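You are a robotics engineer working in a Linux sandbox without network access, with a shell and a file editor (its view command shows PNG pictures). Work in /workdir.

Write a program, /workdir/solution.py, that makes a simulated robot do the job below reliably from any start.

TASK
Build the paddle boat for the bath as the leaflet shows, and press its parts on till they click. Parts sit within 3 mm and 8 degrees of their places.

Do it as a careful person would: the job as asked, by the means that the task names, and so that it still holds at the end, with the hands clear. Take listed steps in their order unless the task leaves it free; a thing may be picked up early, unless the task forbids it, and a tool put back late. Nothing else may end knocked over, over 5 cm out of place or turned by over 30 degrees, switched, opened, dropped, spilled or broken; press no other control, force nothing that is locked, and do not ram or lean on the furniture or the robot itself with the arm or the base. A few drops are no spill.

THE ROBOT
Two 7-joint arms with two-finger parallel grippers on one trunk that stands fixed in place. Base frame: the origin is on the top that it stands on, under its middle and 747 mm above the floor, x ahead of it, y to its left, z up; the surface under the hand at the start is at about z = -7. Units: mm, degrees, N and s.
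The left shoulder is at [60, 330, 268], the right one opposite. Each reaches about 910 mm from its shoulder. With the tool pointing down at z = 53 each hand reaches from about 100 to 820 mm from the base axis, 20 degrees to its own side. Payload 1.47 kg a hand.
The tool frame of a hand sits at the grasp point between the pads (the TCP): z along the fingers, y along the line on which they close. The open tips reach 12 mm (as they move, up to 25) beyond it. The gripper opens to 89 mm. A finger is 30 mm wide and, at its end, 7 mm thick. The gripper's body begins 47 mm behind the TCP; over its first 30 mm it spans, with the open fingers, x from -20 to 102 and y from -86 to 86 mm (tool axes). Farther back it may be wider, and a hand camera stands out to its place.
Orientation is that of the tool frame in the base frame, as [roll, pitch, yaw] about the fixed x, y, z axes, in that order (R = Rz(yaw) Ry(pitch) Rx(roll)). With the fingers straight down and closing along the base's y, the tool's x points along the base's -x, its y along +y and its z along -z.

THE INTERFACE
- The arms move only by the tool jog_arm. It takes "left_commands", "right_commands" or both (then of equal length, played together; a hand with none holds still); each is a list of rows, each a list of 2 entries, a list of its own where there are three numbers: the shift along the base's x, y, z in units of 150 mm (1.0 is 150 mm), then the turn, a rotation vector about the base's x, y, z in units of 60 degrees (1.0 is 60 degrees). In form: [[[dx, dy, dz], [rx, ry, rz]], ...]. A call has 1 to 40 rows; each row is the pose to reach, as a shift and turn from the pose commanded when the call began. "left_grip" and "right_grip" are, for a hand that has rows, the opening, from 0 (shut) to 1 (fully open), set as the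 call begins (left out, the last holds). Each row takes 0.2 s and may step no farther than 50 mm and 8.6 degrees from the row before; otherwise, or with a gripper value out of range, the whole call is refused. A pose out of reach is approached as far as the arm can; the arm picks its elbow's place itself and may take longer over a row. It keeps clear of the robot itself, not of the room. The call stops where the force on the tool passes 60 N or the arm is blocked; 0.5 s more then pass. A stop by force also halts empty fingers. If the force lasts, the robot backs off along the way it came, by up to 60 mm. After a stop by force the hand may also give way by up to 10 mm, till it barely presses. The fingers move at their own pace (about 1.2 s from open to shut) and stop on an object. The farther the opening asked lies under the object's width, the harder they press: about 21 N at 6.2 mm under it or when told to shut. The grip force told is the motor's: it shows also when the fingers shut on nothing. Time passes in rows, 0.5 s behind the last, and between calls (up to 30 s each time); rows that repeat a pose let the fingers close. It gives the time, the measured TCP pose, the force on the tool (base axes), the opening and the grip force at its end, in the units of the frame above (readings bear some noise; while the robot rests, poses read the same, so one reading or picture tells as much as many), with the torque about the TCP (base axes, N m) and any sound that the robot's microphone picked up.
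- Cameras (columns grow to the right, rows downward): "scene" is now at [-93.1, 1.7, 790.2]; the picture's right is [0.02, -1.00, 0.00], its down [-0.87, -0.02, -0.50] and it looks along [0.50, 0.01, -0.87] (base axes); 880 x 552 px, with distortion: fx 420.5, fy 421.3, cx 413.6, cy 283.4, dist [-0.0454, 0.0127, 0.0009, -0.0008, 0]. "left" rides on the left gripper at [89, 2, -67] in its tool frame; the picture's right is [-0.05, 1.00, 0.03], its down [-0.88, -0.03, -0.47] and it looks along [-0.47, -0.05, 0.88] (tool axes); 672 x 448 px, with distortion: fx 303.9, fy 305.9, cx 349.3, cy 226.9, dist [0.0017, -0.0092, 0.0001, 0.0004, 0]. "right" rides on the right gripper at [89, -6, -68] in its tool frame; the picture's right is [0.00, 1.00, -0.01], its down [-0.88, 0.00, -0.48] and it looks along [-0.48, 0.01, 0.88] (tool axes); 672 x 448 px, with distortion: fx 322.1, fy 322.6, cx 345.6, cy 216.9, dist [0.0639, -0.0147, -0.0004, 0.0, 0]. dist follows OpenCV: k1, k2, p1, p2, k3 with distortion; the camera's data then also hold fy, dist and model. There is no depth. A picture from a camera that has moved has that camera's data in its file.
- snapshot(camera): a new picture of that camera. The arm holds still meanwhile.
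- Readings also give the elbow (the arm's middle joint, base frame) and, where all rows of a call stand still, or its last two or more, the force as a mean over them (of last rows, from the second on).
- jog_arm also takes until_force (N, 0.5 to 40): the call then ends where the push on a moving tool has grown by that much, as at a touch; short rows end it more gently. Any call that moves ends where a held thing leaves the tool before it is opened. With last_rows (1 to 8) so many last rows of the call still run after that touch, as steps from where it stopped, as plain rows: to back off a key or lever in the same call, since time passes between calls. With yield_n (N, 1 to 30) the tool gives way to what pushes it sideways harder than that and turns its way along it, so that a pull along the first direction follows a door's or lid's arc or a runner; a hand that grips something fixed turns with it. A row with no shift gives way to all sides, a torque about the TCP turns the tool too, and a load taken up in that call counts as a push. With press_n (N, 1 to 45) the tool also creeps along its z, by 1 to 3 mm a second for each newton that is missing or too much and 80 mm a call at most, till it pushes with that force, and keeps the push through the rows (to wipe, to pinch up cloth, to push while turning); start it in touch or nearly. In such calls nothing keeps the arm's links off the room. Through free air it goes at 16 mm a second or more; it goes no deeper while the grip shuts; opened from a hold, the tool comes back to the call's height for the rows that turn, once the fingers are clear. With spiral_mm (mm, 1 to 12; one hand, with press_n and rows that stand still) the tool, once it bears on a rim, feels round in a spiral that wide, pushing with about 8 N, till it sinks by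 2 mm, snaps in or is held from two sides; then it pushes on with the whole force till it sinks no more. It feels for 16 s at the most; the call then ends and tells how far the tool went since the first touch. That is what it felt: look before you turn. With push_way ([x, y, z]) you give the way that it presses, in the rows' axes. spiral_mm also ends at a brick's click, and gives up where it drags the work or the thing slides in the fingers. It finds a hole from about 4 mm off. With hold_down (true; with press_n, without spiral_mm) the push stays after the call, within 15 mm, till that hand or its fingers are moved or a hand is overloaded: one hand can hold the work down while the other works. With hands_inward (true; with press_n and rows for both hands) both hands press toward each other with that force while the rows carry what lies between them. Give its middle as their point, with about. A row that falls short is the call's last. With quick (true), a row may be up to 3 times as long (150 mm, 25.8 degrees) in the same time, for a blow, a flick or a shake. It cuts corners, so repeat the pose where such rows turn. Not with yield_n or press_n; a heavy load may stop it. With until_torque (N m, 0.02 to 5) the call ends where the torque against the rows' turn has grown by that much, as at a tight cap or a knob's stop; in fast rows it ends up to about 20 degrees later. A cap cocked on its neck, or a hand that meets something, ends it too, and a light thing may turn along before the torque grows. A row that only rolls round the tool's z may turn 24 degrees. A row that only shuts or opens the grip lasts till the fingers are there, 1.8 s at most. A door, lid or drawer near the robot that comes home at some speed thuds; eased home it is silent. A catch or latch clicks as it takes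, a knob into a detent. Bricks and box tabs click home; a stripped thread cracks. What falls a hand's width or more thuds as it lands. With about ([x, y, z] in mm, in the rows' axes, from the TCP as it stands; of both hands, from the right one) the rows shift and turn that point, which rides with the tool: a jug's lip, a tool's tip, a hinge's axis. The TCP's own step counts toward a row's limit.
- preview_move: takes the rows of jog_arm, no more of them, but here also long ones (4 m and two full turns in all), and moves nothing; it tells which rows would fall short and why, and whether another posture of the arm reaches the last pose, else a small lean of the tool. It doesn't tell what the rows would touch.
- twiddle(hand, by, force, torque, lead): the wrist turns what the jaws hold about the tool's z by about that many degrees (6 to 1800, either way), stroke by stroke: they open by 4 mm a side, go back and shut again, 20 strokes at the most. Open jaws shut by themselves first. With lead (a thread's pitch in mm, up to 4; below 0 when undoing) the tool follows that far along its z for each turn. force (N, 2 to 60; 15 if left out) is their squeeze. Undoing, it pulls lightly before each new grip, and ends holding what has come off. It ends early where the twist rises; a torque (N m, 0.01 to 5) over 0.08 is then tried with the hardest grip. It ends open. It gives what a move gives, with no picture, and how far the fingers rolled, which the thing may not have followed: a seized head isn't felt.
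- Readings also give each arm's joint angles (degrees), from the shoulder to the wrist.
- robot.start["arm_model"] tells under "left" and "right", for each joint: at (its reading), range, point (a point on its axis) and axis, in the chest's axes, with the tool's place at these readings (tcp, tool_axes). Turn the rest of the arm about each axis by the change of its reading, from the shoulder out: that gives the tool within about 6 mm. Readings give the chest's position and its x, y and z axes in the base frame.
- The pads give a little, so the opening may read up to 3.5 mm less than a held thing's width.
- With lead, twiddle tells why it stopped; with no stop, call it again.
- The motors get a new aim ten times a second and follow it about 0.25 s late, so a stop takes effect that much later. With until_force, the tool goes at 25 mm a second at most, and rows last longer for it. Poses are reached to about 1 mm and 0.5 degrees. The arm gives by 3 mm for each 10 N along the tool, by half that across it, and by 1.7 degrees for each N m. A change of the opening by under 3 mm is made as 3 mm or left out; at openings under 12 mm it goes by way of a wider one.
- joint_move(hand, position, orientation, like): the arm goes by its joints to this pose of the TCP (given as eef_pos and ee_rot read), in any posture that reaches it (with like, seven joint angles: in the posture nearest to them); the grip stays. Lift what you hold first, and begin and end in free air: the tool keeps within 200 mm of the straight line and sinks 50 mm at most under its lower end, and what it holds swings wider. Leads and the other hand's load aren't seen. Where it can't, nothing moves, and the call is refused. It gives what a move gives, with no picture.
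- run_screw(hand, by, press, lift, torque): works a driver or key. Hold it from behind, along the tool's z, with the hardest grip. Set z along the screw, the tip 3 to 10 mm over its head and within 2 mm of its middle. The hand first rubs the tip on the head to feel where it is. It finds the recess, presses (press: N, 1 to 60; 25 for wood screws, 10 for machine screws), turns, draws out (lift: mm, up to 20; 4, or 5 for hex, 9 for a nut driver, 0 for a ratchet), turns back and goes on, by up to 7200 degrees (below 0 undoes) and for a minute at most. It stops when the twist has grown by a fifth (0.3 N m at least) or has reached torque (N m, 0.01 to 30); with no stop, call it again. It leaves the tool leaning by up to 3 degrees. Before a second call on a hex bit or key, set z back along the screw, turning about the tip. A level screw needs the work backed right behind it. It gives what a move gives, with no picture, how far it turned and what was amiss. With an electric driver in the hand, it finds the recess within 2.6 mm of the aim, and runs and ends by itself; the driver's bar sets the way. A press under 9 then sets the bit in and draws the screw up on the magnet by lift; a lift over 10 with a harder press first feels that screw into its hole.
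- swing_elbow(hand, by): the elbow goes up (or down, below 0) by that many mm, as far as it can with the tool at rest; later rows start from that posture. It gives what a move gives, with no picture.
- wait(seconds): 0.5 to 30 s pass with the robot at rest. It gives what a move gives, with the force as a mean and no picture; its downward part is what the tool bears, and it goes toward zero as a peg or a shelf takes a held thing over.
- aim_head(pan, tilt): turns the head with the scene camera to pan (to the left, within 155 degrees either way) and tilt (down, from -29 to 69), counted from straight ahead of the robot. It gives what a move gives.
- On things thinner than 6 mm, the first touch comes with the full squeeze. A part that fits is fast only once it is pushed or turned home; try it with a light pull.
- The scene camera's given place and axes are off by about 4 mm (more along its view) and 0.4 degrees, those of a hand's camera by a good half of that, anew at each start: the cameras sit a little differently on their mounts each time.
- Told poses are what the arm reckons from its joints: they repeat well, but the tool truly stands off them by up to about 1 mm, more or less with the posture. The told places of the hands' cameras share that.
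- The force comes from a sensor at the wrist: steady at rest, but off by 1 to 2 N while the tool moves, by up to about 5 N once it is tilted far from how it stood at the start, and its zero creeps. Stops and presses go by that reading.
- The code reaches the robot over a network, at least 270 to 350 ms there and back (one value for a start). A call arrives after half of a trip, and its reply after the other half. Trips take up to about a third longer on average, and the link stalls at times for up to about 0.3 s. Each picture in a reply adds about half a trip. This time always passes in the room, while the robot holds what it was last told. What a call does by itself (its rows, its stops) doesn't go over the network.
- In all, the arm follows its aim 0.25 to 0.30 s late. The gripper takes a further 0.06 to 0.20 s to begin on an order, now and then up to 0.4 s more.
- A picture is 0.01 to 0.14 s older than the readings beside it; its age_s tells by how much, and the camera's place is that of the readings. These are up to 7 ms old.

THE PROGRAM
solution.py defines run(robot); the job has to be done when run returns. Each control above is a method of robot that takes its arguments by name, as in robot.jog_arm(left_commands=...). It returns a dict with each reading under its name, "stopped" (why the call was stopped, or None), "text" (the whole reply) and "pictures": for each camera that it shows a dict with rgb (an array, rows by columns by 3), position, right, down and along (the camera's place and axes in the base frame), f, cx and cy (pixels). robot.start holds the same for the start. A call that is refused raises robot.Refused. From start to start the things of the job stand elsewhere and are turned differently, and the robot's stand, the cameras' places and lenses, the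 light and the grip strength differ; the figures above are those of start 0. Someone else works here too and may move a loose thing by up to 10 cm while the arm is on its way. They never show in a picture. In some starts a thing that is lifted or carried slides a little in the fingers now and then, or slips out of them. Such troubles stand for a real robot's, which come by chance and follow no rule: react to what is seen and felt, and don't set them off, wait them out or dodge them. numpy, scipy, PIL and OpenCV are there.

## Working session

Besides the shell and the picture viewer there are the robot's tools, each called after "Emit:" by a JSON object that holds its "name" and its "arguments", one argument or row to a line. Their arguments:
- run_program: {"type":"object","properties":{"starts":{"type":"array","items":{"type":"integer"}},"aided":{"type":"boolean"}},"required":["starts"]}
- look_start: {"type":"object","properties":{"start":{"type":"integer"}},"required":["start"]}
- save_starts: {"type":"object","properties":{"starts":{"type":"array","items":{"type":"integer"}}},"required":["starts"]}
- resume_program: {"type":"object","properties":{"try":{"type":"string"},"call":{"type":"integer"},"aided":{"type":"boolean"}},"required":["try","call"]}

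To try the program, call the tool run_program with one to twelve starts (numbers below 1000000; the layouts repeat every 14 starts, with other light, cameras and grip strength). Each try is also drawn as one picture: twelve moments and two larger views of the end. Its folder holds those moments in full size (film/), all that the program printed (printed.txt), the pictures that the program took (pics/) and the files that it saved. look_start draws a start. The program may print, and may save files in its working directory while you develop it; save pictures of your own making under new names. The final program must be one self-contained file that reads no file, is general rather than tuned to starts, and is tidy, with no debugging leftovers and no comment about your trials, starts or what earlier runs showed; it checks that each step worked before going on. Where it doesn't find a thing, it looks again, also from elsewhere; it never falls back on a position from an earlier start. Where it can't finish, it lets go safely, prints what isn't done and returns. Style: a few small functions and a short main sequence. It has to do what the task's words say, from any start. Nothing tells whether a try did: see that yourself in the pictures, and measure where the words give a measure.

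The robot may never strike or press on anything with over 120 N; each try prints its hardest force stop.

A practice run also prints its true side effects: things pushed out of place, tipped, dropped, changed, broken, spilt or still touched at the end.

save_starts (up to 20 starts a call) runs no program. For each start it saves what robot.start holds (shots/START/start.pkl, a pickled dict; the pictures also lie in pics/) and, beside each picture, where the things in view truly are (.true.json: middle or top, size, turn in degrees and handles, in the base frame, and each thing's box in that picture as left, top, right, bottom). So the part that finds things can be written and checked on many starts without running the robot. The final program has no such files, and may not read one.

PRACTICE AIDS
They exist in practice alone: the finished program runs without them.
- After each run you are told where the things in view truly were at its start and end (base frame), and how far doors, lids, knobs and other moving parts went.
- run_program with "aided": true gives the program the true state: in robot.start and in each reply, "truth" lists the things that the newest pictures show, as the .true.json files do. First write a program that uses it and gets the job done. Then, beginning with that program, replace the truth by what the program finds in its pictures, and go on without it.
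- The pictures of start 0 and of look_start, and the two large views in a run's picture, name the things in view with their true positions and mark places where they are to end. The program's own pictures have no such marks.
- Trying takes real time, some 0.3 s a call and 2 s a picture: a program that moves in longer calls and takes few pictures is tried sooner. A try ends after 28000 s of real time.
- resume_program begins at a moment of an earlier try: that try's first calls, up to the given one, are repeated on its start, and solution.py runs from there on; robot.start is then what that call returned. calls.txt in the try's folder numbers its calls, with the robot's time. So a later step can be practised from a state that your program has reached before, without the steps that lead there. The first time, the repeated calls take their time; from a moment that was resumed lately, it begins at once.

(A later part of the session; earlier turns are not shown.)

```bash
cd /workdir && cat src/h_*.py src/i_*.py src/j_*.py
```

```text
# ---------------------------------------------------------------- what stands where

UNSEEN_HEIGHT = 240
POST = [(0, 0, z, 58 if z < 60 else 46) for z in range(0, 850, 20)] + [(45, 0, 85, 40), (45, 0, 110, 40)]


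class Part:
    def __init__(self, name, step=None):
        self.name, self.step, self.kind = name, step, KINDS[name]
        self.shape, self.at, self.mounted = Shape(SOLIDS[name]), None, False

    @property
    def middle(self):
        return apply(self.at, self.shape.middle)


class Bench:
    """The hands and all that is known of the things on the table."""

    def __init__(self, robot):
        readings = dict(robot.start)
        self.robot, self.hands = robot, [Hand(robot, name, readings) for name in HANDS]
        self.hands[0].other, self.hands[1].other = self.hands[::-1]
        self.parts = [Part("hull")] + [Part(step.name, step) for step in STEPS]
        self.hull, self.scale = self.parts[0], 1.0
        self.board = self.leaflet = None
        self.random, self.restless = np.random.default_rng(0), 0

    def parent(self, part):
        return next(other for other in self.parts if other.name == part.step.parent)

    def seat(self, part):
        return self.parent(part).at @ pose(np.multiply(part.step.place, self.scale))

    def move_boat(self, at):
        """Notes a new pose for the hull and what is on it; one that is scaled resizes the kit."""
        growth = norm(at[:3, 0])
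        at = at @ np.diag([1 / growth] * 3 + [1])
        self.scale *= growth
        for part in self.parts:
            if abs(growth - 1) > 1e-6:
                part.shape = Shape(SOLIDS[part.name], self.scale)
            if part.mounted:
                part.at = at @ inverse(self.hull.at) @ part.at
        self.hull.at = at

    def placed(self, without=()):
        return [part for part in self.parts if part.at is not None and part not in without]

    def loose(self):
        return [part for part in self.placed([self.hull]) if not part.mounted]

    def things(self, without=()):
        """Shapes and poses of all that may hide something."""
        leaflet = [] if self.leaflet is None else [(LEAFLET, self.leaflet)]
        return [(part.shape, part.at) for part in self.placed(without)] + leaflet

    def inside_board(self, points):
        """How far some points lie within the board's edges."""
        return (BOARD_SIZE[:2] / 2 - np.abs(apply(inverse(self.board), points)[..., :2])).min(-1)

    def ground(self, points, margin=0):
        return self.board[2, 3] - BOARD_SIZE[2] * (self.inside_board(points) < -margin)

    def likelihood(self, places):
        """How likely a loose part is to lie at some places: near the board and not in or behind something."""
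        along, behind, _ = apply(inverse(self.leaflet), places).T
        free = (behind < 10) | (np.abs(along) > 215)
        for base in [np.zeros(3)] + [hand.arm.shoulder for hand in self.hands]:
            free &= np.abs(places - base)[:, :2].max(1) > (75 if base.any() else 60)
        for part in self.placed():
            free &= ~part.shape.holds(apply(inverse(part.at), places), 4)
        return free * np.exp(np.minimum(self.inside_board(places), 0) / 250)

    def taken(self, part, at):
        """Whether a part in some pose would be inside another one."""
        return any(shape.holds(apply(inverse(there) @ at, part.shape.skin)).mean() > 0.3
                   for shape, there in self.things([part]))

    def obstacles(self, without=()):
        """Points with radii that cover the parts, the leaflet and the post of the robot's head."""
        points = [np.insert(apply(part.at, part.shape.skin[::16]), 3, 0, 1) for part in self.placed(without)]
        if self.leaflet is not None:
            sheet = grid(np.linspace(-210, 210, 29), np.linspace(0, 300, 21), [-9])
            stand = grid(np.linspace(-200, 200, 15), range(30, 190, 25), [-8])
            points += [np.insert(apply(self.leaflet @ pose(turn=(60, 0, 0)), sheet), 3, 15, 1),
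                       np.insert(apply(self.leaflet, stand), 3, 22, 1)]
        return np.concatenate([POST, *points])


class Space:
    """What one arm has to keep clear of: for its hand, maps of heights that are widened by some margins."""

    CORNER, SIZE, MARGINS = np.array([-300, -1000]), (1400, 2000), (0, 1, 2, 3, 5, 12)

    def __init__(self, bench, hand, other_posture, without=()):
        self.arm, other = hand.arm, hand.other
        self.floor = UNSEEN_HEIGHT + 40 if bench.leaflet is None else 50
        fingers = [(0, side * other.width / 2, z, 40 - z) for side in (-1, 1) for z in (10, -20)]
        gripper = np.array(fingers + [(0, 0, -60, 70), (0, 0, -120, 75), (85, 0, -80, 60)], float)
        gripper[:, :3] = apply(other.arm.forward(other_posture)[0][0], gripper[:, :3])
        self.balls = np.r_[bench.obstacles(without), other.arm.balls(other_posture)[0], gripper]
        heights = self.height_map(bench, np.r_[self.balls, self.arm.balls(hand.posture)[0, :4]], without)
        self.maps = [cv2.dilate(heights, cv2.getStructuringElement(cv2.MORPH_ELLIPSE, (2 * margin + 1,) * 2))
                     for margin in self.MARGINS]

    def cells(self, x, y):
        return tuple(np.int32(np.clip(v - low + 0.5, 0, size - 1)) for v, low, size in
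                     zip((x, y), np.float32(self.CORNER), self.SIZE))

    def height_map(self, bench, balls, without):
        heights = np.zeros(self.SIZE, np.float32)
        if bench.board is not None:
            corners = apply(bench.board, (BOARD_SIZE / 2 + 3) * [(1, 1, 0), (1, -1, 0), (-1, -1, 0), (-1, 1, 0)])
            heights += bench.board[2, 3] - BOARD_SIZE[2]
            cv2.fillConvexPoly(heights, np.c_[self.cells(*corners.T[:2])[::-1]], bench.board[2, 3])
        for x, y, z, radius in sorted(balls[balls[:, 3] > 0], key=lambda ball: ball[2] + ball[3]):
            cv2.circle(heights, self.cells(x, y)[::-1], int(radius), z + radius, -1)
        for part in bench.placed(without):
            x, y, z = np.float32(apply(part.at, part.shape.dust)).T
            np.maximum.at(heights, self.cells(x, y), z)
        return heights

    def hand_gaps(self, tools, points, levels=slice(None)):
        """For each tool pose, how high some points of the hand stay above each of some maps."""
        gaps, points = [], np.float32(np.insert(points, 3, 1, 1).T)
        for some in np.array_split(np.float32(tools), len(tools) // 200 + 1):
            rows, columns = self.cells(some[:, 0] @ points, some[:, 1] @ points)
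            cells, z = rows * self.SIZE[1] + columns, some[:, 2] @ points
            gaps.append([(z - heights.take(cells)).min(1) for heights in self.maps[levels]])
        return np.hstack(gaps).T

    def link_gaps(self, postures):
        """For each posture, how far the links stay from things and from the table."""
        return np.array([min((cdist(links[:, :3], self.balls[:, :3]) - links[:, 3:] - self.balls[:, 3]).min(),
                             (links[:, 2] - links[:, 3]).min()) for links in self.arm.balls(postures)[:, 6:]])

    def leeway(self, postures, points):
        """By how much the hand and the links exceed the distances that they keep on their way."""
        tools = self.arm.forward(postures)[0]
        return np.c_[self.hand_gaps(tools, points, slice(1, None, 2)) - 15, self.link_gaps(postures) - 12,
                     (tools[:, 2, :3] @ points.T).min(1) + tools[:, 2, 3] - self.floor]


# ---------------------------------------------------------------- getting about

PARKED = np.array([-40.0, -30, 0, 130, 0, 60, 0])
JOINT_SWEEP = np.array([1, 1, 0.6, 0.8, 0.45, 0.45, 0.2])
DOWN = pose(turn=(0, 180, 0))


def cheapest(costs, extra, batch):
    """The index with about the least sum of its cost and of an extra cost that is dear to compute, and that sum."""
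    best, least, order = 0, np.inf, np.argsort(costs)
    for k, start in enumerate(range(0, len(order), batch)):
        some = order[start:start + batch]
        some = some[costs[some] < least * 0.98 ** k]
        if not len(some):
            break
        totals = costs[some] + extra(some)
        if totals.min() < least:
            best, least = some[totals.argmin()], totals.min()
    return best, least


def route(bench, hand, goal):
    """Postures that lead to a goal, each in a straight line of the joints from the last and clear of all."""
    arm, space = hand.arm, Space(bench, hand, hand.other.posture)
    points = box_points(hand_boxes(hand.width, hand.width))
    if hand.held:
        points = np.r_[points, apply(inverse(hand.grasp), hand.held.shape.skin)]
    ends = np.array([hand.posture, goal, (hand.posture + goal) / 2])
    raised = [arm.solve(pose(UP * z) @ arm.forward(ends)[0], ends)[0] for z in (40, 110, 210, 320)]
    folded = np.where([1, 0, 0, 0, 0, 0, 1], ends, PARKED)
    stops = np.r_[ends, np.clip(np.concatenate([*raised, folded]), arm.low, arm.high)]

    def blocked(a, b):
        needed = (at_ends[[k for k in (a, b) if k < 2]] - 3).min(0, initial=0)
        count = int(np.abs((stops[a] - stops[b]) * JOINT_SWEEP).max()) + 3
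        return (space.leeway(np.linspace(stops[a], stops[b], count), points) < needed).any()

    at_ends, lengths = space.leeway(ends[:2], points), cdist(stops * JOINT_SWEEP, stops * JOINT_SWEEP) + 25
    while (before := dijkstra(lengths, indices=0, return_predecessors=True)[1])[1] >= 0:
        path = [1]
        while path[0]:
            path.insert(0, before[path[0]])
        leg = next((leg for leg in zip(path, path[1:]) if blocked(*leg)), None)
        if leg is None:
            return stops[path]
        lengths[leg] = 0
    raise Failed(f"no free way for the {hand.name} arm")


def travel(bench, hand, goal):
    if np.abs(goal - hand.posture).max() < 0.5:
        return
    for start, stop in itertools.pairwise(route(bench, hand, goal)):
        for posture in np.linspace(start, stop, int(np.abs(stop - start)[:6].max() / 60) + 2)[1:]:
            hand.swing(posture)


def park(bench, hand):
    if np.abs(hand.posture - PARKED).max() > 10:
        travel(bench, hand, PARKED)


def viewpoint(bench, hand, point, distance, unlike):
    """The best posture from which a hand's camera sees a point, and its cost."""
    yaw, tilt, farther = grid(range(0, 360, 20), [-10, 8, 28, 48, 66], [1, 1.3, 1.8]).T
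    tools = np.array([pose(point) @ yawed(a) @ DOWN @ pose(turn=(0, t, 0)) @
                      pose(-apply(hand.mount, UP * distance * k)) for a, t, k in zip(yaw, tilt, farther)])
    postures, miss = hand.arm.solve(tools)
    cameras = tools @ hand.mount
    costs = ((tilt - 28) / 14) ** 2 + 50 * (farther - 1) + hand.arm.strain(postures)
    costs += 0.15 * norm((postures - hand.posture) * JOINT_SWEEP, axis=1)
    for eye in unlike:
        costs += 40 * np.exp(-(norm(unit(point - eye) - cameras[:, :3, 2], axis=1) / 0.4) ** 2)
    clear = (Space(bench, hand, PARKED).leeway(postures, box_points(hand_boxes(0, FULL_OPENING))) > 4).all(1)
    screens = [(shape, at) for shape, at in bench.things() if norm(apply(at, shape.middle) - point) > 20]
    best, cost = cheapest(np.where((miss < 1) & clear, costs, np.inf),
                          lambda some: [30 * hidden(eye, point[None], screens)[0] for eye in cameras[some, :3, 3]], 8)
    return cost, hand, postures[best]


def look_at(bench, point, distance, hands=None, unlike=()):
    """A picture of a point, by the hand that gets there best, and from another side than some eyes."""
    options = [viewpoint(bench, hand, point, distance, unlike) for hand in hands or bench.hands]
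    cost, hand, posture = min(options, key=lambda option: option[0])
    if cost == np.inf:
        raise Failed("no place to look from")
    park(bench, hand.other)
    travel(bench, hand, posture)
    return hand.picture()


def look_round(bench, point, distance, count):
    views = []
    for _ in range(count):
        views.append(look_at(bench, point, distance, unlike=[view.eye for view in views]))
    return views


# ---------------------------------------------------------------- the first look round

def fit_hull(bench, views, doubt, **options):
    """Corrects the boat's pose, and the kit's size if that is in doubt; tells whether the boat is there."""
    match = refine(views, bench.hull.shape, bench.hull.at, bench.things([bench.hull]), doubt, **options)
    if match.share > 0.38:
        bench.move_boat(match.at)
    return match.share > 0.38


def find_hull(bench, views, size_doubt):
    hull, found = bench.hull, []
    places, clarity = blobs(views, hull.shape, 30)
    for place in places[np.argsort(-clarity)[:3]]:
        near = best_views(views, place, hull.shape.radius, [], 4)
        found += [refine(near, hull.shape, at, [], (8, 8, 4, 1, 1, 5, size_doubt), spans=(14, 10, 7, 5, 3, 2))
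                  for at in near and guesses(near, hull, UPRIGHT, place, [3])]
    match = max(found, key=lambda match: match.share, default=Match(0, None))
    if match.share < 0.25:
        raise Failed("the hull is not to be seen")
    bench.move_boat(match.at)


def find_board(bench, views):
    """The board is the patch of its colour that comes nearest to its size."""
    level, boxes = bench.hull.at[2, 3], []
    shown = plan_view(views, [view.colours[BOARD] for view in views], level)
    for least in (0.3, 0.45, 0.6, 0.75):
        labels = ndimage.label(ndimage.binary_opening(shown > least, np.ones((4, 4))))[0]
        large = np.flatnonzero(np.bincount(labels.ravel())[1:] > 4000) + 1
        boxes += [cv2.minAreaRect(np.float32(grid(MAP_X, MAP_Y)[labels.ravel() == k])) for k in large]
    misfit = [np.abs(np.sort(size)[::-1] - BOARD_SIZE[:2]).max() for _, size, _ in boxes]
    if min(misfit, default=np.inf) > 60:
        raise Failed("the board is not to be seen")
    middle, size, angle = boxes[np.argmin(misfit)]
    stretch = np.diag([*(np.sort(size)[::-1] + 2) / BOARD_SIZE[:2], 1, 1])
    bench.board = pose((*middle, level)) @ yawed(angle + 90 * (size[0] < size[1])) @ stretch


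def find_leaflet(bench, views):
    """The leaflet leans back from one of the board's long edges; its print tells which."""
    def printed(at):
        points = apply(at, LEAFLET.skin[::8])
        seen = [(view, view.project(points)[0]) for view in views]
        return np.concatenate([view.read(view.edges.max(0), px[view.shows(px)]) for view, px in seen] + [[0]]).mean()

    yaw = np.degrees(np.arctan2(bench.board[1, 0], bench.board[0, 0]))
    at = max((pose(bench.board[:3, 3]) @ yawed(yaw + side) @ pose((0, 188, -1.5)) for side in (0, 180)), key=printed)
    fits = [fit(views, LEAFLET, at @ pose(shift), (15, 8, 1, 0, 0, 2, 3),
                spans=(16, 12, 8, 5, 3, 2), frame=at, silhouette=True)
            for shift in grid([-16, 0, 16], [-10, 0, 10], [0])]
    fitted, share = max(fits, key=lambda pair: pair[1])
    bench.leaflet = fitted if share > 0.3 else at


def overview(bench):
    """Pictures from high above the whole table; leaves both hands parked."""
    views = []
    for hand in bench.hands:
        hand.jog(UP * max(330 - hand.tool[2, 3], 0), opening=FULL_OPENING)
    park(bench, bench.hands[1])
    for hand in bench.hands:
        for swivel, wrist in ((62, 60), (30, 60), (22, 30), (-2, 60), (-40, 60)):
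            travel(bench, hand, np.r_[swivel, PARKED[1:5], wrist, 0])
            views.append(hand.picture())
    return views


def learn_cameras(bench, views):
    """Finds each camera's true place and its colour cast."""
    for hand in bench.hands:
        hand.calibrate([view for view in views if view.hand is hand])
    find_hull(bench, [view.hand.develop(view) for view in views], 4)
    for hand in bench.hands:
        hand.tint = board_tint([view for view in views if view.hand is hand], bench.hull.at[:3, 3])
    for view in views:
        view.hand.develop(view)


def sweep(bench, distance):
    """Closer pictures of the board and of the table round it, by both hands."""
    points, views = apply(bench.board, grid([-300, -100, 100, 300], [-130, 130], [0])), []
    for hand, point in itertools.product(bench.hands, sorted(points, key=lambda p: p[1])):
        if norm(point - hand.arm.shoulder) < 880:
            with suppress(Failed):
                views.append(look_at(bench, point, distance, [hand]))
    return views


def measure_hull(bench, views):
    """Close views of the hull give the kit's size and the board's height."""
    if not fit_hull(bench, views, (4, 4, 4, 1, 1, 3, 3), spans=(9, 6, 4, 3, 2, 2)):
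        raise Failed("the hull is not where it was")
    bench.board[2, 3] += bench.hull.at[2, 3] - bench.ground(bench.hull.at[:3, 3], 20)


def match_near(bench, views, part, place):
    """The way in which a part is likeliest to be lying near a place."""
    others = bench.things([part])
    near, best = best_views(views, place, part.shape.radius, others), Match(0, None)
    levels = np.unique([bench.ground(place, margin) for margin in (-30, 30)])
    for rests, lead in ((part.kind.rests, 0), (part.kind.rare, 0.06)):
        found = [refine(near, part.shape, at, others, (5, 5, 3, 9, 9, 9, 0), spans=(8, 6, 4, 3, 2, 2))
                 for at in near and guesses(near, part, rests, place, levels)]
        found = [match for match in found if match.share > best.share + lead and not bench.taken(part, match.at)]
        best = max(found, key=lambda match: match.share, default=best)
    return best


def find_parts(bench, views, least):
    """Looks for the parts whose places aren't known, the large ones first."""
    for part in sorted(bench.parts, key=lambda part: -np.prod(np.ptp(part.shape.corners, axis=0))):
        if part.at is None:
            places, clarity = blobs(views, part.shape, bench.board[2, 3] + 14)
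            chance = clarity * bench.likelihood(places)
            matches = (match_near(bench, views, part, places[i]) for i in np.argsort(-chance)[:20] if chance[i])
            part.at = next((match.at for match in matches if match.share > least), None)


def sighting(bench, view, part):
    """The direction, in the tool's axes, in which a view shows a part's middle, if it does so clearly."""
    frame = pose(part.middle - view.eye) @ view.camera
    at, share = fit([view], part.shape, part.at, (5, 5, 0, 0, 0, 0, 0), bench.things([part]), frame=frame)
    return unit(apply(at, part.shape.middle) - view.eye) @ view.tool[:3, :3] if share > 0.55 else None


def tune_camera(bench, hand, views):
    """Shifts and turns a camera on its mount till its lines of sight to each part meet in one point."""
    seen = [(k, view.tool, ray) for k, part in enumerate(bench.placed()) for view in views
            if view.hand is hand and view.shows(view.project(part.middle)[0])
            and (ray := sighting(bench, view, part)) is not None]
    if len(seen) < 20:
        return
    which, tools, rays = map(np.array, zip(*seen))
    same = which[:, None] == which

    def misses(x):
        change = pose(x[:3], x[3:])
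        eyes, ways = (tools @ change @ hand.mount)[:, :3, 3:], (tools @ change)[:, :3, :3] @ rays[..., None]
        across = (np.eye(3) - ways * ways.transpose(0, 2, 1)) * -250 * ways[:, 2:] / eyes[:, 2:]
        meet = np.linalg.pinv(np.tensordot(same, across, 1), 1e-6) @ np.tensordot(same, across @ eyes, 1)
        return np.r_[(across @ (meet - eyes)).ravel(), 0.7 * x]

    x = least_squares(misses, np.zeros(6), loss="soft_l1", f_scale=0.5).x
    hand.mount = pose(x[:3], x[3:]) @ hand.mount
    for view in views:
        view.camera = view.tool @ view.hand.mount


def settle(bench, views, part):
    """Corrects a loose part's pose by the views that show it best, or forgets it if it isn't there."""
    others = bench.things([part])
    match = refine(best_views(views, part.middle, part.shape.radius, others), part.shape, part.at, others)
    part.at = match.at if match.share > 0.45 else None


def survey(bench):
    """Finds the board, the leaflet, the hull and the parts, and calibrates the cameras on them."""
    views = overview(bench)
    learn_cameras(bench, views)
    find_board(bench, views)
    find_leaflet(bench, views)
    views += sweep(bench, 300) + look_round(bench, bench.hull.middle, 215, 3)
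    measure_hull(bench, views[-3:])
    find_parts(bench, views, 0.55)
    for hand in bench.hands:
        tune_camera(bench, hand, views)
    measure_hull(bench, views[-3:])
    for part in bench.loose():
        settle(bench, views, part)
    find_parts(bench, views, 0.5)
```

```bash
cd /workdir && cat src/k_*.py src/l_*.py; cat dev/recorder.py dev/trace.py dev/tail_all.py
```

```text
# ---------------------------------------------------------------- choosing a grasp

HOVER = 75
Stop = namedtuple("Stop", "cost tool above opening")
Plan = namedtuple("Plan", "cost hand width pick goal place")
NO_PLAN = Plan(np.inf, *[None] * 5)


def pad_poses(hold, scale):
    """Tool poses that put the pads on a hold that closes along y, each with a cost for a poor contact."""
    points, reach = np.insert(hold.points * scale, 1, 0, 1), fingertip(hold.width * scale)
    for tilt, depth, aside in grid(range(-170, 181, 10), [5, 7, 9, 12, 16], [-9, -4.5, 0, 4.5, 9]):
        turned = pose(turn=(0, 180 + tilt, 0))
        x, _, z = (points @ turned[:3, :3]).T
        covered = z < z.min() + depth - 1.5
        middle = x[covered].mean() + aside
        covered &= np.abs(x - middle) < 13
        if covered.any():
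            cost = 40 / (norm(np.ptp(points[covered], axis=0)) + 4) + 50 / depth + 0.4 * abs(aside)
            yield turned @ pose((middle, 0, z.min() + depth - reach)), cost


def grasps(bench, part, hold):
    """Tool poses in a part's frame that grip it from above or aslant, with their costs."""
    level = np.cross(part.at[2, :3], UP)
    first = np.degrees(np.arctan2(level[1], level[0])) if lean(part.at) > 8 else 0
    pads, costs = map(np.array, zip(*pad_poses(hold, bench.scale)))
    grips = np.concatenate([yawed(way - 90) @ pose((0, hold.aside * bench.scale, 0)) @ pads @ yawed(flip)
                            for way in (first + np.arange(0, 180, 15) if hold.way is None else [hold.way])
                            for flip in (0, 180)])
    tools = part.at @ grips
    costs = np.resize(costs, len(grips)) + (lean(-tools) / 25) ** 2 + bench.restless * bench.random.random(len(grips))
    keep = (lean(-tools) < 76) & (np.abs(tools[:, 2, 1]) < 0.45)
    return grips[keep], costs[keep]


def visits(space, tools, width):
    """What it costs to come straight down to each of some tool poses, the postures above, and the openings."""
    openings, costs = np.minimum([width + 7, width + 16], FULL_OPENING), np.full((len(tools), 2), np.inf)
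    hands = [box_points(hand_boxes(width, opening)) for opening in openings]
    free = np.flatnonzero(space.hand_gaps(tools, hands[0], slice(1))[:, 0] > -0.5)
    for k, points in enumerate(hands):
        gaps = np.maximum(space.hand_gaps(tools[free], points), 0)
        costs[free, k] = np.exp(-gaps / 1.3) @ [20, 20, 10, 5, 3, 3] + 5 * (k == 0)
    above = np.zeros((len(tools), 7))
    if len(free):
        below, miss = space.arm.solve(tools[free])
        above[free], miss_above = space.arm.solve(pose(UP * HOVER) @ tools[free], below)
        room, reached = np.zeros(len(free)), np.maximum(miss, miss_above) < 1
        room[reached] = space.link_gaps(below[reached])
        costs[free] += np.where(room > 5, space.arm.strain(below) + 60 * np.exp(-room / 8), np.inf)[:, None]
    return Stop(costs.min(1), tools, above, openings[costs.argmin(1)])


def plan_with(bench, hand, part, hold, goals, goal_costs, upright):
    """The best way to take a part by some hold to one of some poses, with the tool about so many degrees upright."""
    space, width = Space(bench, hand, PARKED, [part]), hold.width * bench.scale
    grips, costs = grasps(bench, part, hold)
    picks = visits(space, part.at @ grips, width)
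    slant = np.degrees(np.arccos(np.clip(-grips[:, :3, 2] @ goals[:, 2, :3].T, -1, 1)))
    pairs = (costs + picks.cost)[:, None] + goal_costs + (slant / upright) ** 2
    pairs[slant > min(5.2 * upright, 76)] = np.inf
    best, cost = cheapest(pairs.ravel(), lambda some: visits(
        space, goals[some % len(goals)] @ grips[some // len(goals)], width).cost, 1000)
    if cost == np.inf:
        return NO_PLAN
    i, k = divmod(best, len(goals))
    place = visits(space, goals[k] @ grips[[i]], width)
    return Plan(cost, hand, width, Stop(*(v[i] for v in picks)), goals[k], Stop(*(v[0] for v in place)))


def best_plan(bench, part, goals, goal_costs, upright, hands=None):
    return min((plan_with(bench, hand, part, hold, np.array(goals), np.array(goal_costs), upright)
                for hand in hands or bench.hands for hold in part.kind.holds), key=lambda plan: plan.cost)


def awkward(hand, points):
    """A cost for points that are too near to or too far from an arm to reach straight down."""
    reach = norm((points - hand.arm.shoulder)[..., :2], axis=-1)
    return (np.maximum(330 - reach, 0) / 20) ** 2 + (np.maximum(reach - 570, 0) / 30) ** 2


def plan_fitting(bench, part, hands):
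    seat, middle = bench.seat(part) @ pose(UP * part.step.drop), part.shape.middle
    goals = [seat @ yawed(yaw) @ pose(middle, (0, spin, 0)) @ pose(-middle)
             for yaw in range(0, 360, part.kind.turn or 15)
             for spin in (range(-40, 41, 10) if part.name == "wheel" else [0])]
    return best_plan(bench, part, goals, np.zeros(len(goals)), 6, hands)


def plan_staging(bench, part, keep_off=()):
    """A way to put a part on a free spot that both hands reach: upright, or else nearer to that."""
    spots = apply(bench.board, grid(range(-300, 301, 15), range(-135, 136, 15), [0]))
    points = bench.obstacles([part])
    room = cKDTree(np.concatenate([points[:, :3], *keep_off])[:, :2]).query(spots[:, :2])[0]
    costs = sum(awkward(hand, spots) for hand in bench.hands) + norm(spots - part.middle, axis=1) / 100
    costs += 150 * np.exp(-(room - min(part.shape.radius, 30)) / 15)
    lying = [(pose(turn=(0, 90, 0)) @ yawed(roll), 60) for roll in (0, 90, 180, 270) if lean(part.at) > 135]
    ways = [(np.eye(4), 0), (pose(-part.at[:3, 3]) @ part.at, 100), *lying]
    goals = []
    for _ in range(4):
        i = np.argmin(costs)
        goals += [(resting(part.shape, yawed(yaw) @ turned, spots[i]), costs[i] + extra)
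                  for turned, extra in ways for yaw in range(0, 360, 30)]
        costs[norm(spots - spots[i], axis=1) < 60] = np.inf
    return best_plan(bench, part, *zip(*goals), 25)


def hull_sites(bench):
    """Level poses on the board where one hand reaches the bow and the other the stern, with their costs."""
    sites = np.array([pose(spot) @ yawed(side + yaw) for side in (-90, 90) for yaw in range(-45, 46, 15)
                      for spot in apply(bench.board, grid(range(-300, 301, 20), range(-130, 131, 20), [0]))])

    def at_sites(points):
        return np.einsum("nij,kj->nki", sites[:, :3, :3], points * bench.scale) + sites[:, None, :3, 3]

    sites = sites[bench.inside_board(at_sites(grid([-68, 112], [-30, 30], [0]))).min(1) > 10]
    ends = at_sites(grid([-113, 103], [0], [0]))
    left, right = (awkward(hand, ends) for hand in bench.hands)
    costs = (left + right[:, ::-1]).min(1) + 0.2 * (left + right).sum(1) + 8 * sites[:, 0, 0] ** 2
    costs += 20 * np.exp((apply(inverse(bench.leaflet), ends)[..., 1].max(1) + 70) / 25)
    costs += 20 * np.exp((200 - norm(ends, axis=2).min(1)) / 25)
    costs += np.array([apart(site, bench.hull.at) for site in sites]) @ [1 / 200, 1 / 90]
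    return sites, costs


def crowding(bench, part, sites):
    """How far a part reaches into the room that the hands need round the hull at some sites."""
    local = (inverse(sites) @ np.r_[part.middle, 1])[..., :2]
    return part.shape.radius + 40 - norm(np.maximum(np.abs(local) - np.multiply([118, 40], bench.scale), 0), axis=-1)


def choose_site(bench):
    """The best site for the hull, counting the parts that would have to make way."""
    sites, costs = hull_sites(bench)
    parts = bench.loose()
    blocking = np.array([crowding(bench, part, sites) > 0 for part in parts])
    clearing = functools.cache(lambda k: plan_staging(bench, parts[k]).cost / 20)
    best, cost = cheapest(costs + 5 * blocking.sum(0),
                          lambda some: [sum(map(clearing, np.flatnonzero(blocking[:, i]))) for i in some], 5)
    if cost == np.inf:
        raise Failed("no room to build the boat")
    return sites[best]


# ---------------------------------------------------------------- keeping track

def follow_boat(bench, views, **options):
    """Corrects the boat's pose by some views; if it isn't there, finds it again and gives up the step."""
    if fit_hull(bench, views, (4, 4, 0, 0, 0, 3, 0), spans=(12, 8, 5, 3, 2, 2), **options):
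        return
    find_hull(bench, look_round(bench, bench.hull.middle, 360, 2), 0)
    fit_hull(bench, look_round(bench, bench.hull.middle, 230, 3), (4, 4, 3, 3, 3, 3, 0), spans=(9, 6, 4, 3, 2, 2))
    raise Failed("the boat has moved")


def locate(bench, part):
    """Looks at a loose part and its neighbours from two sides, and searches for any that have gone."""
    for attempt in range(4):
        if part.at is None:
            find_parts(bench, sweep(bench, 240 + 40 * attempt), 0.48)
            continue
        place, known = part.middle, len(bench.placed())
        views = look_round(bench, place, 200, 2)
        for other in bench.loose():
            if norm(other.middle - place) < 110:
                settle(bench, views, other)
        seen = part.at is not None
        if len(bench.placed()) < known:
            find_parts(bench, views + look_round(bench, place, 330, 2), 0.5)
        if seen:
            return
    raise Failed(f"the {part.name} is not to be found")


def follow_held(hand, view):
    """Corrects by a view how the held part sits in the fingers."""
    at = view.tool @ inverse(hand.grasp)
    match = refine([view], hand.held.shape, at, [], (1.5, 0.5, 0.7, 1, 4, 1, 0), frame=view.tool,
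                   spans=(12, 8, 5, 3, 2, 2))
    if match.share < 0.35:
        raise Failed(f"the {hand.held.name} has slid in the fingers")
    hand.grasp = inverse(match.at) @ view.tool


# ---------------------------------------------------------------- handling

def lower(hand, tool, **options):
    """A guarded move down to a tool pose."""
    hand.glide(tool, step=5, until_force=6, **options)
    if apart(hand.tool, tool)[0] > 3.5:
        raise Failed("something is in the way")


def check_grip(hand, width):
    if abs(hand.width - width) > 4:
        raise Failed("the fingers don't hold the part")


def take(bench, part, plan):
    hand, grip = plan.hand, inverse(part.at) @ plan.pick.tool
    park(bench, hand.other)
    travel(bench, hand, plan.pick.above)
    match = refine([hand.picture()], part.shape, part.at, bench.things([part]), (1, 1, 0, 0, 0, 0, 0))
    if match.share < 0.35:
        raise Failed(f"the {part.name} has moved")
    hand.jog(opening=plan.pick.opening)
    lower(hand, match.at @ grip)
    slip, twist = between(np.eye(4), inverse(match.at @ grip) @ hand.tool)
    hand.jog(opening=0)
    check_grip(hand, plan.width)
    hand.held, hand.grasp, part.at = part, grip @ pose(slip * [1, 0, 1], twist * [0, 1, 0]), None
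    hand.jog(UP * HOVER)
    travel(bench, hand, plan.place.above)
    check_grip(hand, plan.width)


def let_go(hand, opening):
    """Opens the fingers, notes where the part was left, and draws the hand up."""
    if hand.held:
        hand.held.at, hand.held = hand.tool @ inverse(hand.grasp), None
    hand.jog(opening=opening)
    hand.jog(UP * HOVER)
    hand.jog(opening=FULL_OPENING)


def carry(bench, part, plan):
    """Takes a part to another place on the board."""
    if plan.cost == np.inf:
        raise Failed(f"no way to take the {part.name}")
    take(bench, part, plan)
    follow_held(plan.hand, plan.hand.picture())
    lower(plan.hand, pose(UP * -0.5) @ plan.goal @ plan.hand.grasp)
    let_go(plan.hand, plan.place.opening)


def press(hand, most):
    """Pushes down harder and harder, against the arm's drift, till a click or a force; gives the way back."""
    start, rest, total = hand.tool, hand.force, np.zeros((2, 3))
    for count in range(16):
        push = hand.force - rest
        if hand.clicked or push[2] > most:
            break
        shift, turn = between(hand.tool, start)
        needed = total + [shift + 0.15 * push, turn]
        move = needed * (count + 1) / max(count, 1) - total
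        move[0, 2] = -2
        total += move
        if hand.jog(*move):
            return 0 * total
    return between(pose(start[:3, 3] + total[0], total[1]) @ pose(-start[:3, 3]) @ start, hand.tool)


NUDGES = [(0, 0), (1.3, 0), (-1.3, 0), (0, 1.3), (0, -1.3), (2.6, 0), (-2.6, 0)]


def slide_on(hand, tool, step):
    """Feels for the place at which the held part slides down onto its seat."""
    for nudge in NUDGES:
        aim = pose(tool[:3, :2] @ nudge * [1, 1, 0]) @ tool
        hand.glide(pose(UP * (step.travel + 3)) @ aim, step=5)
        hand.glide(aim, step=1.5, until_force=4)
        if hand.clicked or hand.tool[2, 3] - tool[2, 3] < 4.5:
            return
        hand.jog(UP * (tool[2, 3] + step.travel + 2 - hand.tool[2, 3]))
    raise Failed(f"the {step.name} doesn't slide on")


def hold_bow(bench, hand):
    """Leans shut fingers on the foredeck, so that a push on the stern doesn't tip the boat."""
    deck = bench.hull.at @ pose(FOREDECK * bench.scale + UP * (fingertip(0) + 3))
    ways = visits(Space(bench, hand, hand.other.posture), np.array([deck @ yawed(a) @ DOWN for a in (90, 270)]), 0)
    stop = min(map(Stop._make, zip(*ways)), key=lambda way: way.cost)
    if stop.cost == np.inf:
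        raise Failed("no way to hold the bow")
    travel(bench, hand, stop.above)
    hand.jog(opening=0)
    lower(hand, stop.tool)
    hand.jog(UP * -7, step=1.5, until_force=3)
    hand.clicked = False
    press(hand, 18)


def take_aim(bench, hand, goal):
    """The tool pose that puts the held part at a goal, given from its seat, as a new picture shows them."""
    part, view = hand.held, hand.picture()
    follow_held(hand, view)
    part.at = view.tool @ inverse(hand.grasp)
    try:
        follow_boat(bench, [view], focus=apply(inverse(bench.hull.at), bench.seat(part)[:3, 3]))
    finally:
        part.at = None
    return bench.seat(part) @ goal @ hand.grasp


def fit_on(bench, part, plan):
    """Takes a part to its seat and presses it home."""
    hand, goal = plan.hand, inverse(bench.seat(part)) @ plan.goal
    take(bench, part, plan)
    tool = take_aim(bench, hand, goal)
    if part.name == "clip":
        hold_bow(bench, hand.other)
    lower(hand, pose(UP * (part.step.travel + 10)) @ tool)
    hand.clicked = False
    slide_on(hand, take_aim(bench, hand, goal), part.step)
    if not part.step.drop:
        hand.jog(*press(hand, 47))
    let_go(hand, plan.place.opening)
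    if part.name == "clip":
        let_go(hand.other, 0)
    part.at, part.mounted = bench.seat(part) @ pose(UP * -part.step.drop) @ goal, True


def place_hull(bench):
    """Clears a site that suits both hands and puts the hull there."""
    site = choose_site(bench)
    room = apply(site, grid(range(-150, 151, 20), range(-70, 71, 20), [0]))
    for part in bench.loose():
        if crowding(bench, part, site) > 0:
            locate(bench, part)
            carry(bench, part, plan_staging(bench, part, [room]))
    carry(bench, bench.hull, best_plan(bench, bench.hull, [site], [0], 25))
    measure_hull(bench, look_round(bench, bench.hull.middle, 215, 3))


def mount(bench, part):
    """Stands a part up within reach, if need be, and fits it."""
    hands = [bench.hands[int(bench.hull.at[1, 0] > 0)]] if part.name == "clip" else bench.hands
    room = apply(bench.hull.at, grid(range(-150, 151, 20), range(-70, 71, 20), [0]))
    for moves in range(4):
        locate(bench, part)
        plan = plan_fitting(bench, part, hands) if lean(part.at) < 50 else NO_PLAN
        if plan.cost < (150 if moves else 45):
            return fit_on(bench, part, plan)
        carry(bench, part, plan_staging(bench, part, [room]))
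    raise Failed(f"the {part.name} can't be stood up")


import pickle, time


class Recorder:
    def __init__(self, robot):
        self._r, self.start, self.Refused, self.log = robot, robot.start, robot.Refused, []

    def __getattr__(self, name):
        def call(**k):
            try:
                reply = getattr(self._r, name)(**k)
            except self._r.Refused as e:
                self.log.append((name, k, str(e)))
                raise
            self.log.append((name, k, self.strip(reply)))
            return reply
        return call

    def strip(self, reply):
        r = dict(reply)
        r['pictures'] = {c: {k: v for k, v in p.items() if k != 'rgb'} for c, p in reply.get('pictures', {}).items()}
        return r

    def save(self):
        pickle.dump((self.strip(self.start), self.log), open('log.pkl', 'wb'))


import sys, traceback
np.set_printoptions(suppress=True, precision=1, linewidth=200)
TRACE = open('trace.txt', 'w'); REC = []
NAMES={'boat hull':'hull','ballast block':'ballast','paddle wheel':'wheel','life ring':'ring','boat cabin':'cabin','axle clip':'clip','deck vent':'vent','wheelhouse':'wheelhouse','smokestack':'stack','wheelhouse roof':'roof','smokestack crown':'crown','duck captain':'duck','boat mast':'mast','boat flag':'flag'}
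def note(*a):
    print(len(REC[0].log), *a, file=TRACE, flush=True)
def after(name, tell):
    f = globals()[name]
    def g(*a, **k):
        r = f(*a, **k); tell(r, *a, **k); return r
    globals()[name] = g
def before(name, tell):
    f = globals()[name]
    def g(*a, **k):
        tell(*a, **k); return f(*a, **k)
    globals()[name] = g
def off(name, shape, at):
    T = next((r.get('truth', []) for n, a, r in REC[0].log[::-1] if n == 'snapshot'), [])
    c = apply(at, shape.middle * [name != 'duck', 1, 1]); ts = [t for t in T if NAMES.get(t['name']) == name and 'centre' in t]
    if not ts: return ''
    t = min(ts, key=lambda t: norm(c - t['centre'])); return f"err {c - t['centre']} lean {lean(at):.0f}/{t.get('tilt')}"
def told_refine(r, views, shape, at, *a, **k):
    who = sys._getframe(2).f_code.co_name
    if who in ('take', 'follow_held', 'fit_hull', 'settle', 'seated'):
        name = next((p.name for p in BENCH[0].parts if p.shape is shape), '?')
        d, t = between(at, r.at @ np.diag([1 / norm(r.at[:3, 0])] * 3 + [1]))
        if who == 'follow_held': d, t = d @ views[0].tool[:3, :3], t @ views[0].tool[:3, :3]
        if who != 'settle' or r.share < 0.55 or norm(d) > 1.5: note('  ', who, name, f'{r.share:.2f}', d, t, off(name, shape, r.at))
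after('refine', told_refine)
def told_take(b, p, plan):
    note('TAKE', p.name, plan.hand.name, f'cost {plan.cost:.0f} ({plan.pick.cost:.0f},{plan.place.cost:.0f}) lean {lean(-plan.pick.tool):.0f}/{lean(-plan.place.tool):.0f} w {plan.width:.1f}', p.middle, f'L{lean(p.at):.0f} ->', plan.goal[:3, 3], f'L{lean(plan.goal):.0f}', 't', plan.hand.readings['t'])
before('take', told_take)
before('check_grip', lambda h, *a: note('   width', h.width))
before('slide_on', lambda h, tool, step: note('   aim', tool[:3, 3]))
_jog = Hand.jog
def jog(s, shift=(0, 0, 0), turn=(0, 0, 0), **k):
    r = _jog(s, shift, turn, **k); who = [f.name for f in traceback.extract_stack()[-4:]]
    heard = REC[0].log[-1][2].get('heard')
    if r or heard or 'press' in who or ('slide_on' in who and 'until_force' in k): note('     jog', s.name[0], np.array(shift), np.array(turn), '->', s.tool[:3, 3], 'F', s.force, s.width, heard or '', (r or '')[:40])
    return r
Hand.jog = jog
BENCH = []
_init = Bench.__init__
def init(s, robot):
    _init(s, robot); BENCH[:] = [s]
Bench.__init__ = init
def fail_init(s, text):
    note('FAILED', text, [f.name for f in traceback.extract_stack()[-4:-1]]); Exception.__init__(s, text)
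Failed.__init__ = fail_init
STATES = {}
def checkpoint(b, tag):
    note('CHECKPOINT', tag)
    STATES[len(REC[0].log)] = copy.deepcopy((b.scale, b.board, b.leaflet, [(p.at, p.mounted) for p in b.parts], [(h.told_mount, h.mount, h.tint) for h in b.hands]))
    pickle.dump(STATES, open('states.pkl', 'wb')); REC[0].save()
before('mount', lambda b, p: checkpoint(b, p.name))
before('place_hull', lambda b: checkpoint(b, 'hull'))


def run(robot):
    robot = Recorder(robot); REC[:] = [robot]
    try:
        bench = Bench(robot)
        survey(bench)
        print('missing', [p.name for p in bench.parts if p.at is None])
        place_hull(bench)
        for part in bench.parts[1:]:
            mount(bench, part)
    except Failed as e:
        print('failed', e)
    finally:
        robot.save()
```

```bash
cd /workdir && ls runs/ | tail -8; ls runs/011_start2 runs/011_start2/film; sed -n 28,62p runs/011_start2/calls.txt | cut -c1-200; ls -l --time-style=full-iso runs/011_start2/pics | head -20
```

```text
010_start2
010_start3
010_start5
010_start6
010_start7
010_start8
011_start1
011_start2
runs/011_start2:
calls.txt
film
film.png
log.pkl
pics
printed.txt
solution.py
states.pkl
trace.txt

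runs/011_start2/film:
00_0s.png
01_25s.png
02_51s.png
03_78s.png
04_106s.png
05_171s.png
06_230s.png
07_288s.png
08_358s.png
09_443s.png
10_547s.png
11_665s.png
28 53.5 s joint_move
29 53.9 s snapshot
30 56.8 s joint_move
31 57.1 s snapshot
32 60.4 s joint_move
33 60.8 s snapshot
34 66.1 s joint_move
35 66.5 s snapshot
36 68.5 s joint_move
37 69.0 s snapshot
38 73.2 s joint_move
39 73.5 s snapshot
40 76.3 s joint_move
41 76.7 s snapshot
42 78.5 s joint_move
43 80.3 s joint_move
44 82.2 s joint_move
45 86.8 s joint_move
46 87.2 s snapshot
47 89.7 s joint_move
48 90.0 s snapshot
49 92.7 s joint_move
50 93.1 s snapshot
51 95.8 s joint_move
52 96.1 s snapshot
53 100.2 s joint_move
54 100.6 s snapshot
55 102.7 s joint_move
56 103.0 s snapshot
57 105.7 s joint_move
58 106.0 s snapshot
59 109.3 s joint_move
60 109.7 s snapshot
61 113.6 s joint_move
62 114.0 s snapshot
total 29980
-rw-r--r-- 1 agent agent    272 1970-01-01 00:00:00.000000000 +0000 000_left.json
-rw-r--r-- 1 agent agent 502626 1970-01-01 00:00:00.000000000 +0000 000_left.png
-rw-r--r-- 1 agent agent    275 1970-01-01 00:00:00.000000000 +0000 000_right.json
-rw-r--r-- 1 agent agent 353833 1970-01-01 00:00:00.000000000 +0000 000_right.png
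-rw-r--r-- 1 agent agent    272 1970-01-01 00:00:00.000000000 +0000 000_scene.json
-rw-r--r-- 1 agent agent 660878 1970-01-01 00:00:00.000000000 +0000 000_scene.png
-rw-r--r-- 1 agent agent    273 1970-01-01 00:00:00.000000000 +0000 009_left.json
-rw-r--r-- 1 agent agent 484692 1970-01-01 00:00:00.000000000 +0000 009_left.png
-rw-r--r-- 1 agent agent    274 1970-01-01 00:00:00.000000000 +0000 011_left.json
-rw-r--r-- 1 agent agent 507185 1970-01-01 00:00:00.000000000 +0000 011_left.png
-rw-r--r-- 1 agent agent    276 1970-01-01 00:00:00.000000000 +0000 013_left.json
-rw-r--r-- 1 agent agent 494177 1970-01-01 00:00:00.000000000 +0000 013_left.png
-rw-r--r-- 1 agent agent    275 1970-01-01 00:00:00.000000000 +0000 016_left.json
-rw-r--r-- 1 agent agent 475739 1970-01-01 00:00:00.000000000 +0000 016_left.png
-rw-r--r-- 1 agent agent    276 1970-01-01 00:00:00.000000000 +0000 019_left.json
-rw-r--r-- 1 agent agent 477055 1970-01-01 00:00:00.000000000 +0000 019_left.png
-rw-r--r-- 1 agent agent    278 1970-01-01 00:00:00.000000000 +0000 023_right.json
-rw-r--r-- 1 agent agent 375235 1970-01-01 00:00:00.000000000 +0000 023_right.png
-rw-r--r-- 1 agent agent    279 1970-01-01 00:00:00.000000000 +0000 025_right.json
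```

```bash
cd /workdir && cat dev/replay.py dev/t25.py dev/t24.py dev/t23.py dev/ed.py build.sh; cat dev/fake.py
```

```text
def load_log(run):
    d=f'/workdir/runs/{run}'; start,log=pickle.load(open(d+'/log.pkl','rb'))
    for c,p in start['pictures'].items(): p['rgb']=cv2.imread(f'{d}/pics/000_{c}.png')[...,::-1]
    files=sorted([f for f in glob.glob(d+'/pics/*.png') if not os.path.basename(f).startswith('000')],key=lambda f:int(os.path.basename(f).split('_')[0]))
    snaps=[l for l in log if l[0]=='snapshot']
    assert len(files)==len(snaps),(len(files),len(snaps))
    for f,l in zip(files,snaps): l[2]['file']=f
    return start,log
def with_rgb(reply):
    return {**reply,'pictures':{c:{**p,'rgb':cv2.imread(reply['file'])[...,::-1]} for c,p in reply['pictures'].items()}}
def load_views(run,which=None):
    """bench with calibrated hands and the views of a run"""
    start,log=load_log(run); R=types.SimpleNamespace(start=start); b=Bench(R); V=[]; n=0
    for k,(name,a,reply) in enumerate(log):
        if isinstance(reply,str): continue
        if name=='snapshot':
            if which is None or n in which:
                R.snapshot=lambda camera:with_rgb(reply); v=b.hands[HANDS.index(a['camera'])].picture(); v.truth=reply.get('truth',[]); v.call=k+1; v.n=n; V.append(v)
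            n+=1
        else: b.hands[0].readings.update(reply)
    return b,V
def all_truth(V):
    out=[]
    for v in V[::-1]:
        for t in v.truth:
            if 'centre' in t and not any(o['name']==t['name'] and norm(np.subtract(o['centre'],t['centre']))<20 for o in out): out.append(t)
    return out
class End(BaseException): pass
class Replay:
    class Refused(Exception): pass
    def __init__(s,run,stop=None): s.start,s.log=load_log(run); s.k=0; s.stop=stop or len(s.log)
    def __getattr__(s,name):
        def call(**k):
            if s.k>=s.stop: raise End()
            n,a,reply=s.log[s.k]; s.k+=1
            if n!=name or set(a)!=set(k): print('DIVERGED at',s.k,n,a,name,k); raise End()
            if isinstance(reply,str): raise s.Refused(reply)
            return with_rgb(reply) if n=='snapshot' else reply
        return call
def restore(b,run,call=None):
    S=pickle.load(open(f'/workdir/runs/{run}/states.pkl','rb')); k=max([c for c in S if call is None or c<=call] or [min(S)])
    s,b.board,b.leaflet,parts,hands=S[k]; b.move_boat(parts[0][0]@np.diag([s/b.scale]*3+[1]))
    for p,(a,m) in zip(b.parts,parts): p.at,p.mounted=a,m
    for h,v in zip(b.hands,hands): h.told_mount,h.mount,h.tint=v
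def view_at(run,call,cache={}):
    if run not in cache: cache[run]=load_log(run)
    start,log=cache[run]; R=types.SimpleNamespace(start=start); b=Bench(R); restore(b,run,call)
    for n,a,r in log[:call]:
        if n!='snapshot' and not isinstance(r,str): b.hands[0].readings.update(r)
    n,a,r=log[call-1]; R.snapshot=lambda camera:with_rgb(r); v=b.hands[HANDS.index(a['camera'])].picture(); v.truth=r.get('truth',[]); return b,v
exec(open('/workdir/dev/all.py').read())
run='011_start2'; start,log=load_log(run); b=Bench(types.SimpleNamespace(start=start)); restore(b,run,0); print(b.leaflet[:3,3],b.board[:3,3])
for k,(n,a,r) in enumerate(log[:50]):
    if n=='snapshot':
        if k>28: print(k+1,[(t['centre'],t['yaw']) for t in r['truth'] if 'leaf' in t['name']])
        continue
    if n=='joint_move' and k>28:
        h=b.hands[HANDS.index(a['hand'])]; sp=Space(b,h,h.other.posture); q=np.array(r[h.name+'_joint angles'])
        print(k+1,r['t'],h.name,q.round(),np.abs(q-a['like']).max().round(),sp.leeway(np.linspace(h.posture,q,40),box_points(hand_boxes(88,88))).min(0).round(),r.get('heard'))
    b.hands[0].readings.update(r)
mont([view_at(r,c)[1].rgb[...,::-1] for r,c in [(run,325),('011_start1',113),(run,304),(run,214)]],2,'v/a.png')
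exec(open('/workdir/dev/all.py').read()); exec(open('dev/fake.py').read())
def load_bench(i):
    b=Bench(Fake(i)); s,b.board,b.leaflet,ats=pickle.load(open(f'v/bench_{i}.pkl','rb')); b.move_boat(ats[0]@np.diag([s,s,s,1]))
    for p,a in zip(b.parts,ats): p.at=a
    for h in b.hands: h.swing(PARKED)
    return b
def do(b,p,plan,tag,t0):
    if plan.cost==np.inf: return f'{p.name} {tag} NONE'
    s=f"{p.name[:6]}{tag} {plan.hand.name[0]}{plan.cost:.0f}({plan.pick.cost:.0f},{plan.place.cost:.0f}) {lean(-plan.pick.tool):.0f}/{lean(-plan.place.tool):.0f}"+(f" {time.time()-t0:.0f}s" if time.time()-t0>8 else '')
    try:
        h=plan.hand; park(b,h.other); travel(b,h,plan.pick.above); h.jog(opening=plan.width); h.held,h.grasp=p,inverse(p.at)@plan.pick.tool; p.at=None; travel(b,h,plan.place.above)
    except Failed as e: s+=' ROUTE!'; h.swing(plan.place.above)
    h.held=None; p.at=plan.goal
    return s
if __name__=='__main__':
  for i in map(int,sys.argv[1:]):
    b=load_bench(i); t0=T0=time.time(); site=choose_site(b); out=[f'== {i} site {site[:2,3].round()} {np.degrees(np.arctan2(site[1,0],site[0,0])):.0f} {time.time()-t0:.0f}s']
    zone=apply(site,grid(range(-140,141,20),range(-60,61,20),[0]))
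    for p in b.loose():
        if crowding(b,p,site)>0: t0=time.time(); out.append(do(b,p,plan_staging(b,p,[zone]),'~',t0))
    t0=time.time(); out.append(do(b,b.hull,best_plan(b,b.hull,[site],[0],25),'',t0)); b.hull.at=site
    for p in b.parts[1:]:
        hands=b.hands if p.name!='clip' else [b.hands[int(site[1,0]>0)]]
        for k in range(3):
            t0=time.time(); plan=plan_fitting(b,p,hands) if lean(p.at)<50 else None
            if plan and (plan.cost<60 or k): out.append(do(b,p,plan,'',t0)); break
            out.append(do(b,p,plan_staging(b,p,[zone]),'~'+(f'[{plan.cost:.0f}]' if plan else ''),t0))
        p.at=b.seat(p); p.mounted=True
    print('; '.join(out),round(time.time()-T0),flush=True)
exec(open('/workdir/dev/all.py').read())
for run in sys.argv[1:]:
    b,V=survey_offline(run); find_parts(b,V,0.55); [tune_camera(b,h,V) for h in b.hands]; measure_hull(b,V[-3:])
    for p in b.loose(): settle(b,V,p)
    find_parts(b,V,0.5); T=all_truth(V)
    print(run,[(p.name,None if p.at is None else (truth_error(p,T)[0].round(1),int(lean(p.at)),truth_error(p,T)[1]['tilt'])) for p in b.parts if p.at is None or norm(truth_error(p,T)[0])>2 or (p.name!='wheel' and abs(lean(p.at)-truth_error(p,T)[1]['tilt'])>8)])
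    pickle.dump((b.scale,b.board,b.leaflet,[p.at for p in b.parts]),open(f"v/bench_{run.split('start')[1]}.pkl",'wb'))
def sub(p,a,b):
    p=path(p); s=open(p).read(); assert a in s,(p,a); open(p,'w').write(s.replace(a,b))
def cut(p,a,b,new):
    p=path(p); s=open(p).read(); i=s.index(a); j=s.index(b,i+1) if b else len(s); open(p,'w').write(s[:i]+new+s[j:])
def path(p):
    import glob
    return glob.glob(f'/workdir/src/{p}_*.py')[0] if len(p)==1 else p
#!/bin/sh
# build.sh [dev tail files...]
cd /workdir; cat src/*.py "$@" > solution.py; python3 -m py_compile solution.py; rm -rf __pycache__; wc -l solution.py
class Fake:
    class Refused(Exception): pass
    def __init__(s,i):
        s.start=pickle.load(open(f'/workdir/shots/{i}/start.pkl','rb')); s.s=dict(s.start); C=pose(s.s['chest position']); C[:3,:3]=np.transpose(s.s['chest axes'])
        s.arms={h:Arm(s.s['arm_model'][h],C) for h in HANDS}; s.n=0; s.quiet=True
    def set(s,h,q):
        T=s.arms[h].forward(q)[0][0]; s.s[h+'_joint angles']=list(q); s.s[h+'_eef_pos']=list(T[:3,3]); s.s[h+'_ee_rot']=list(Rotation.from_matrix(T[:3,:3]).as_euler('xyz',True)); s.n+=1
        return dict(s.s)
    def joint_move(s,hand,position,orientation,like):
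        if not s.quiet: print('  jm',hand,np.round(like),np.round(position))
        return s.set(hand,like)
    def jog_arm(s,**k):
        h='left' if 'left_commands' in k else 'right'; r=np.array(k[h+'_commands'][-1]); q=s.s[h+'_joint angles']; T=s.arms[h].forward(q)[0][0]; T2=pose(turn=r[1]*60)@T; T2[:3,3]=T[:3,3]+r[0]*150
        if h+'_grip' in k: s.s[h+'_gripper_width']=88.8*k[h+'_grip']
        return s.set(h,s.arms[h].solve(T2[None],q)[0][0])
    def snapshot(s,camera): return s.start
```

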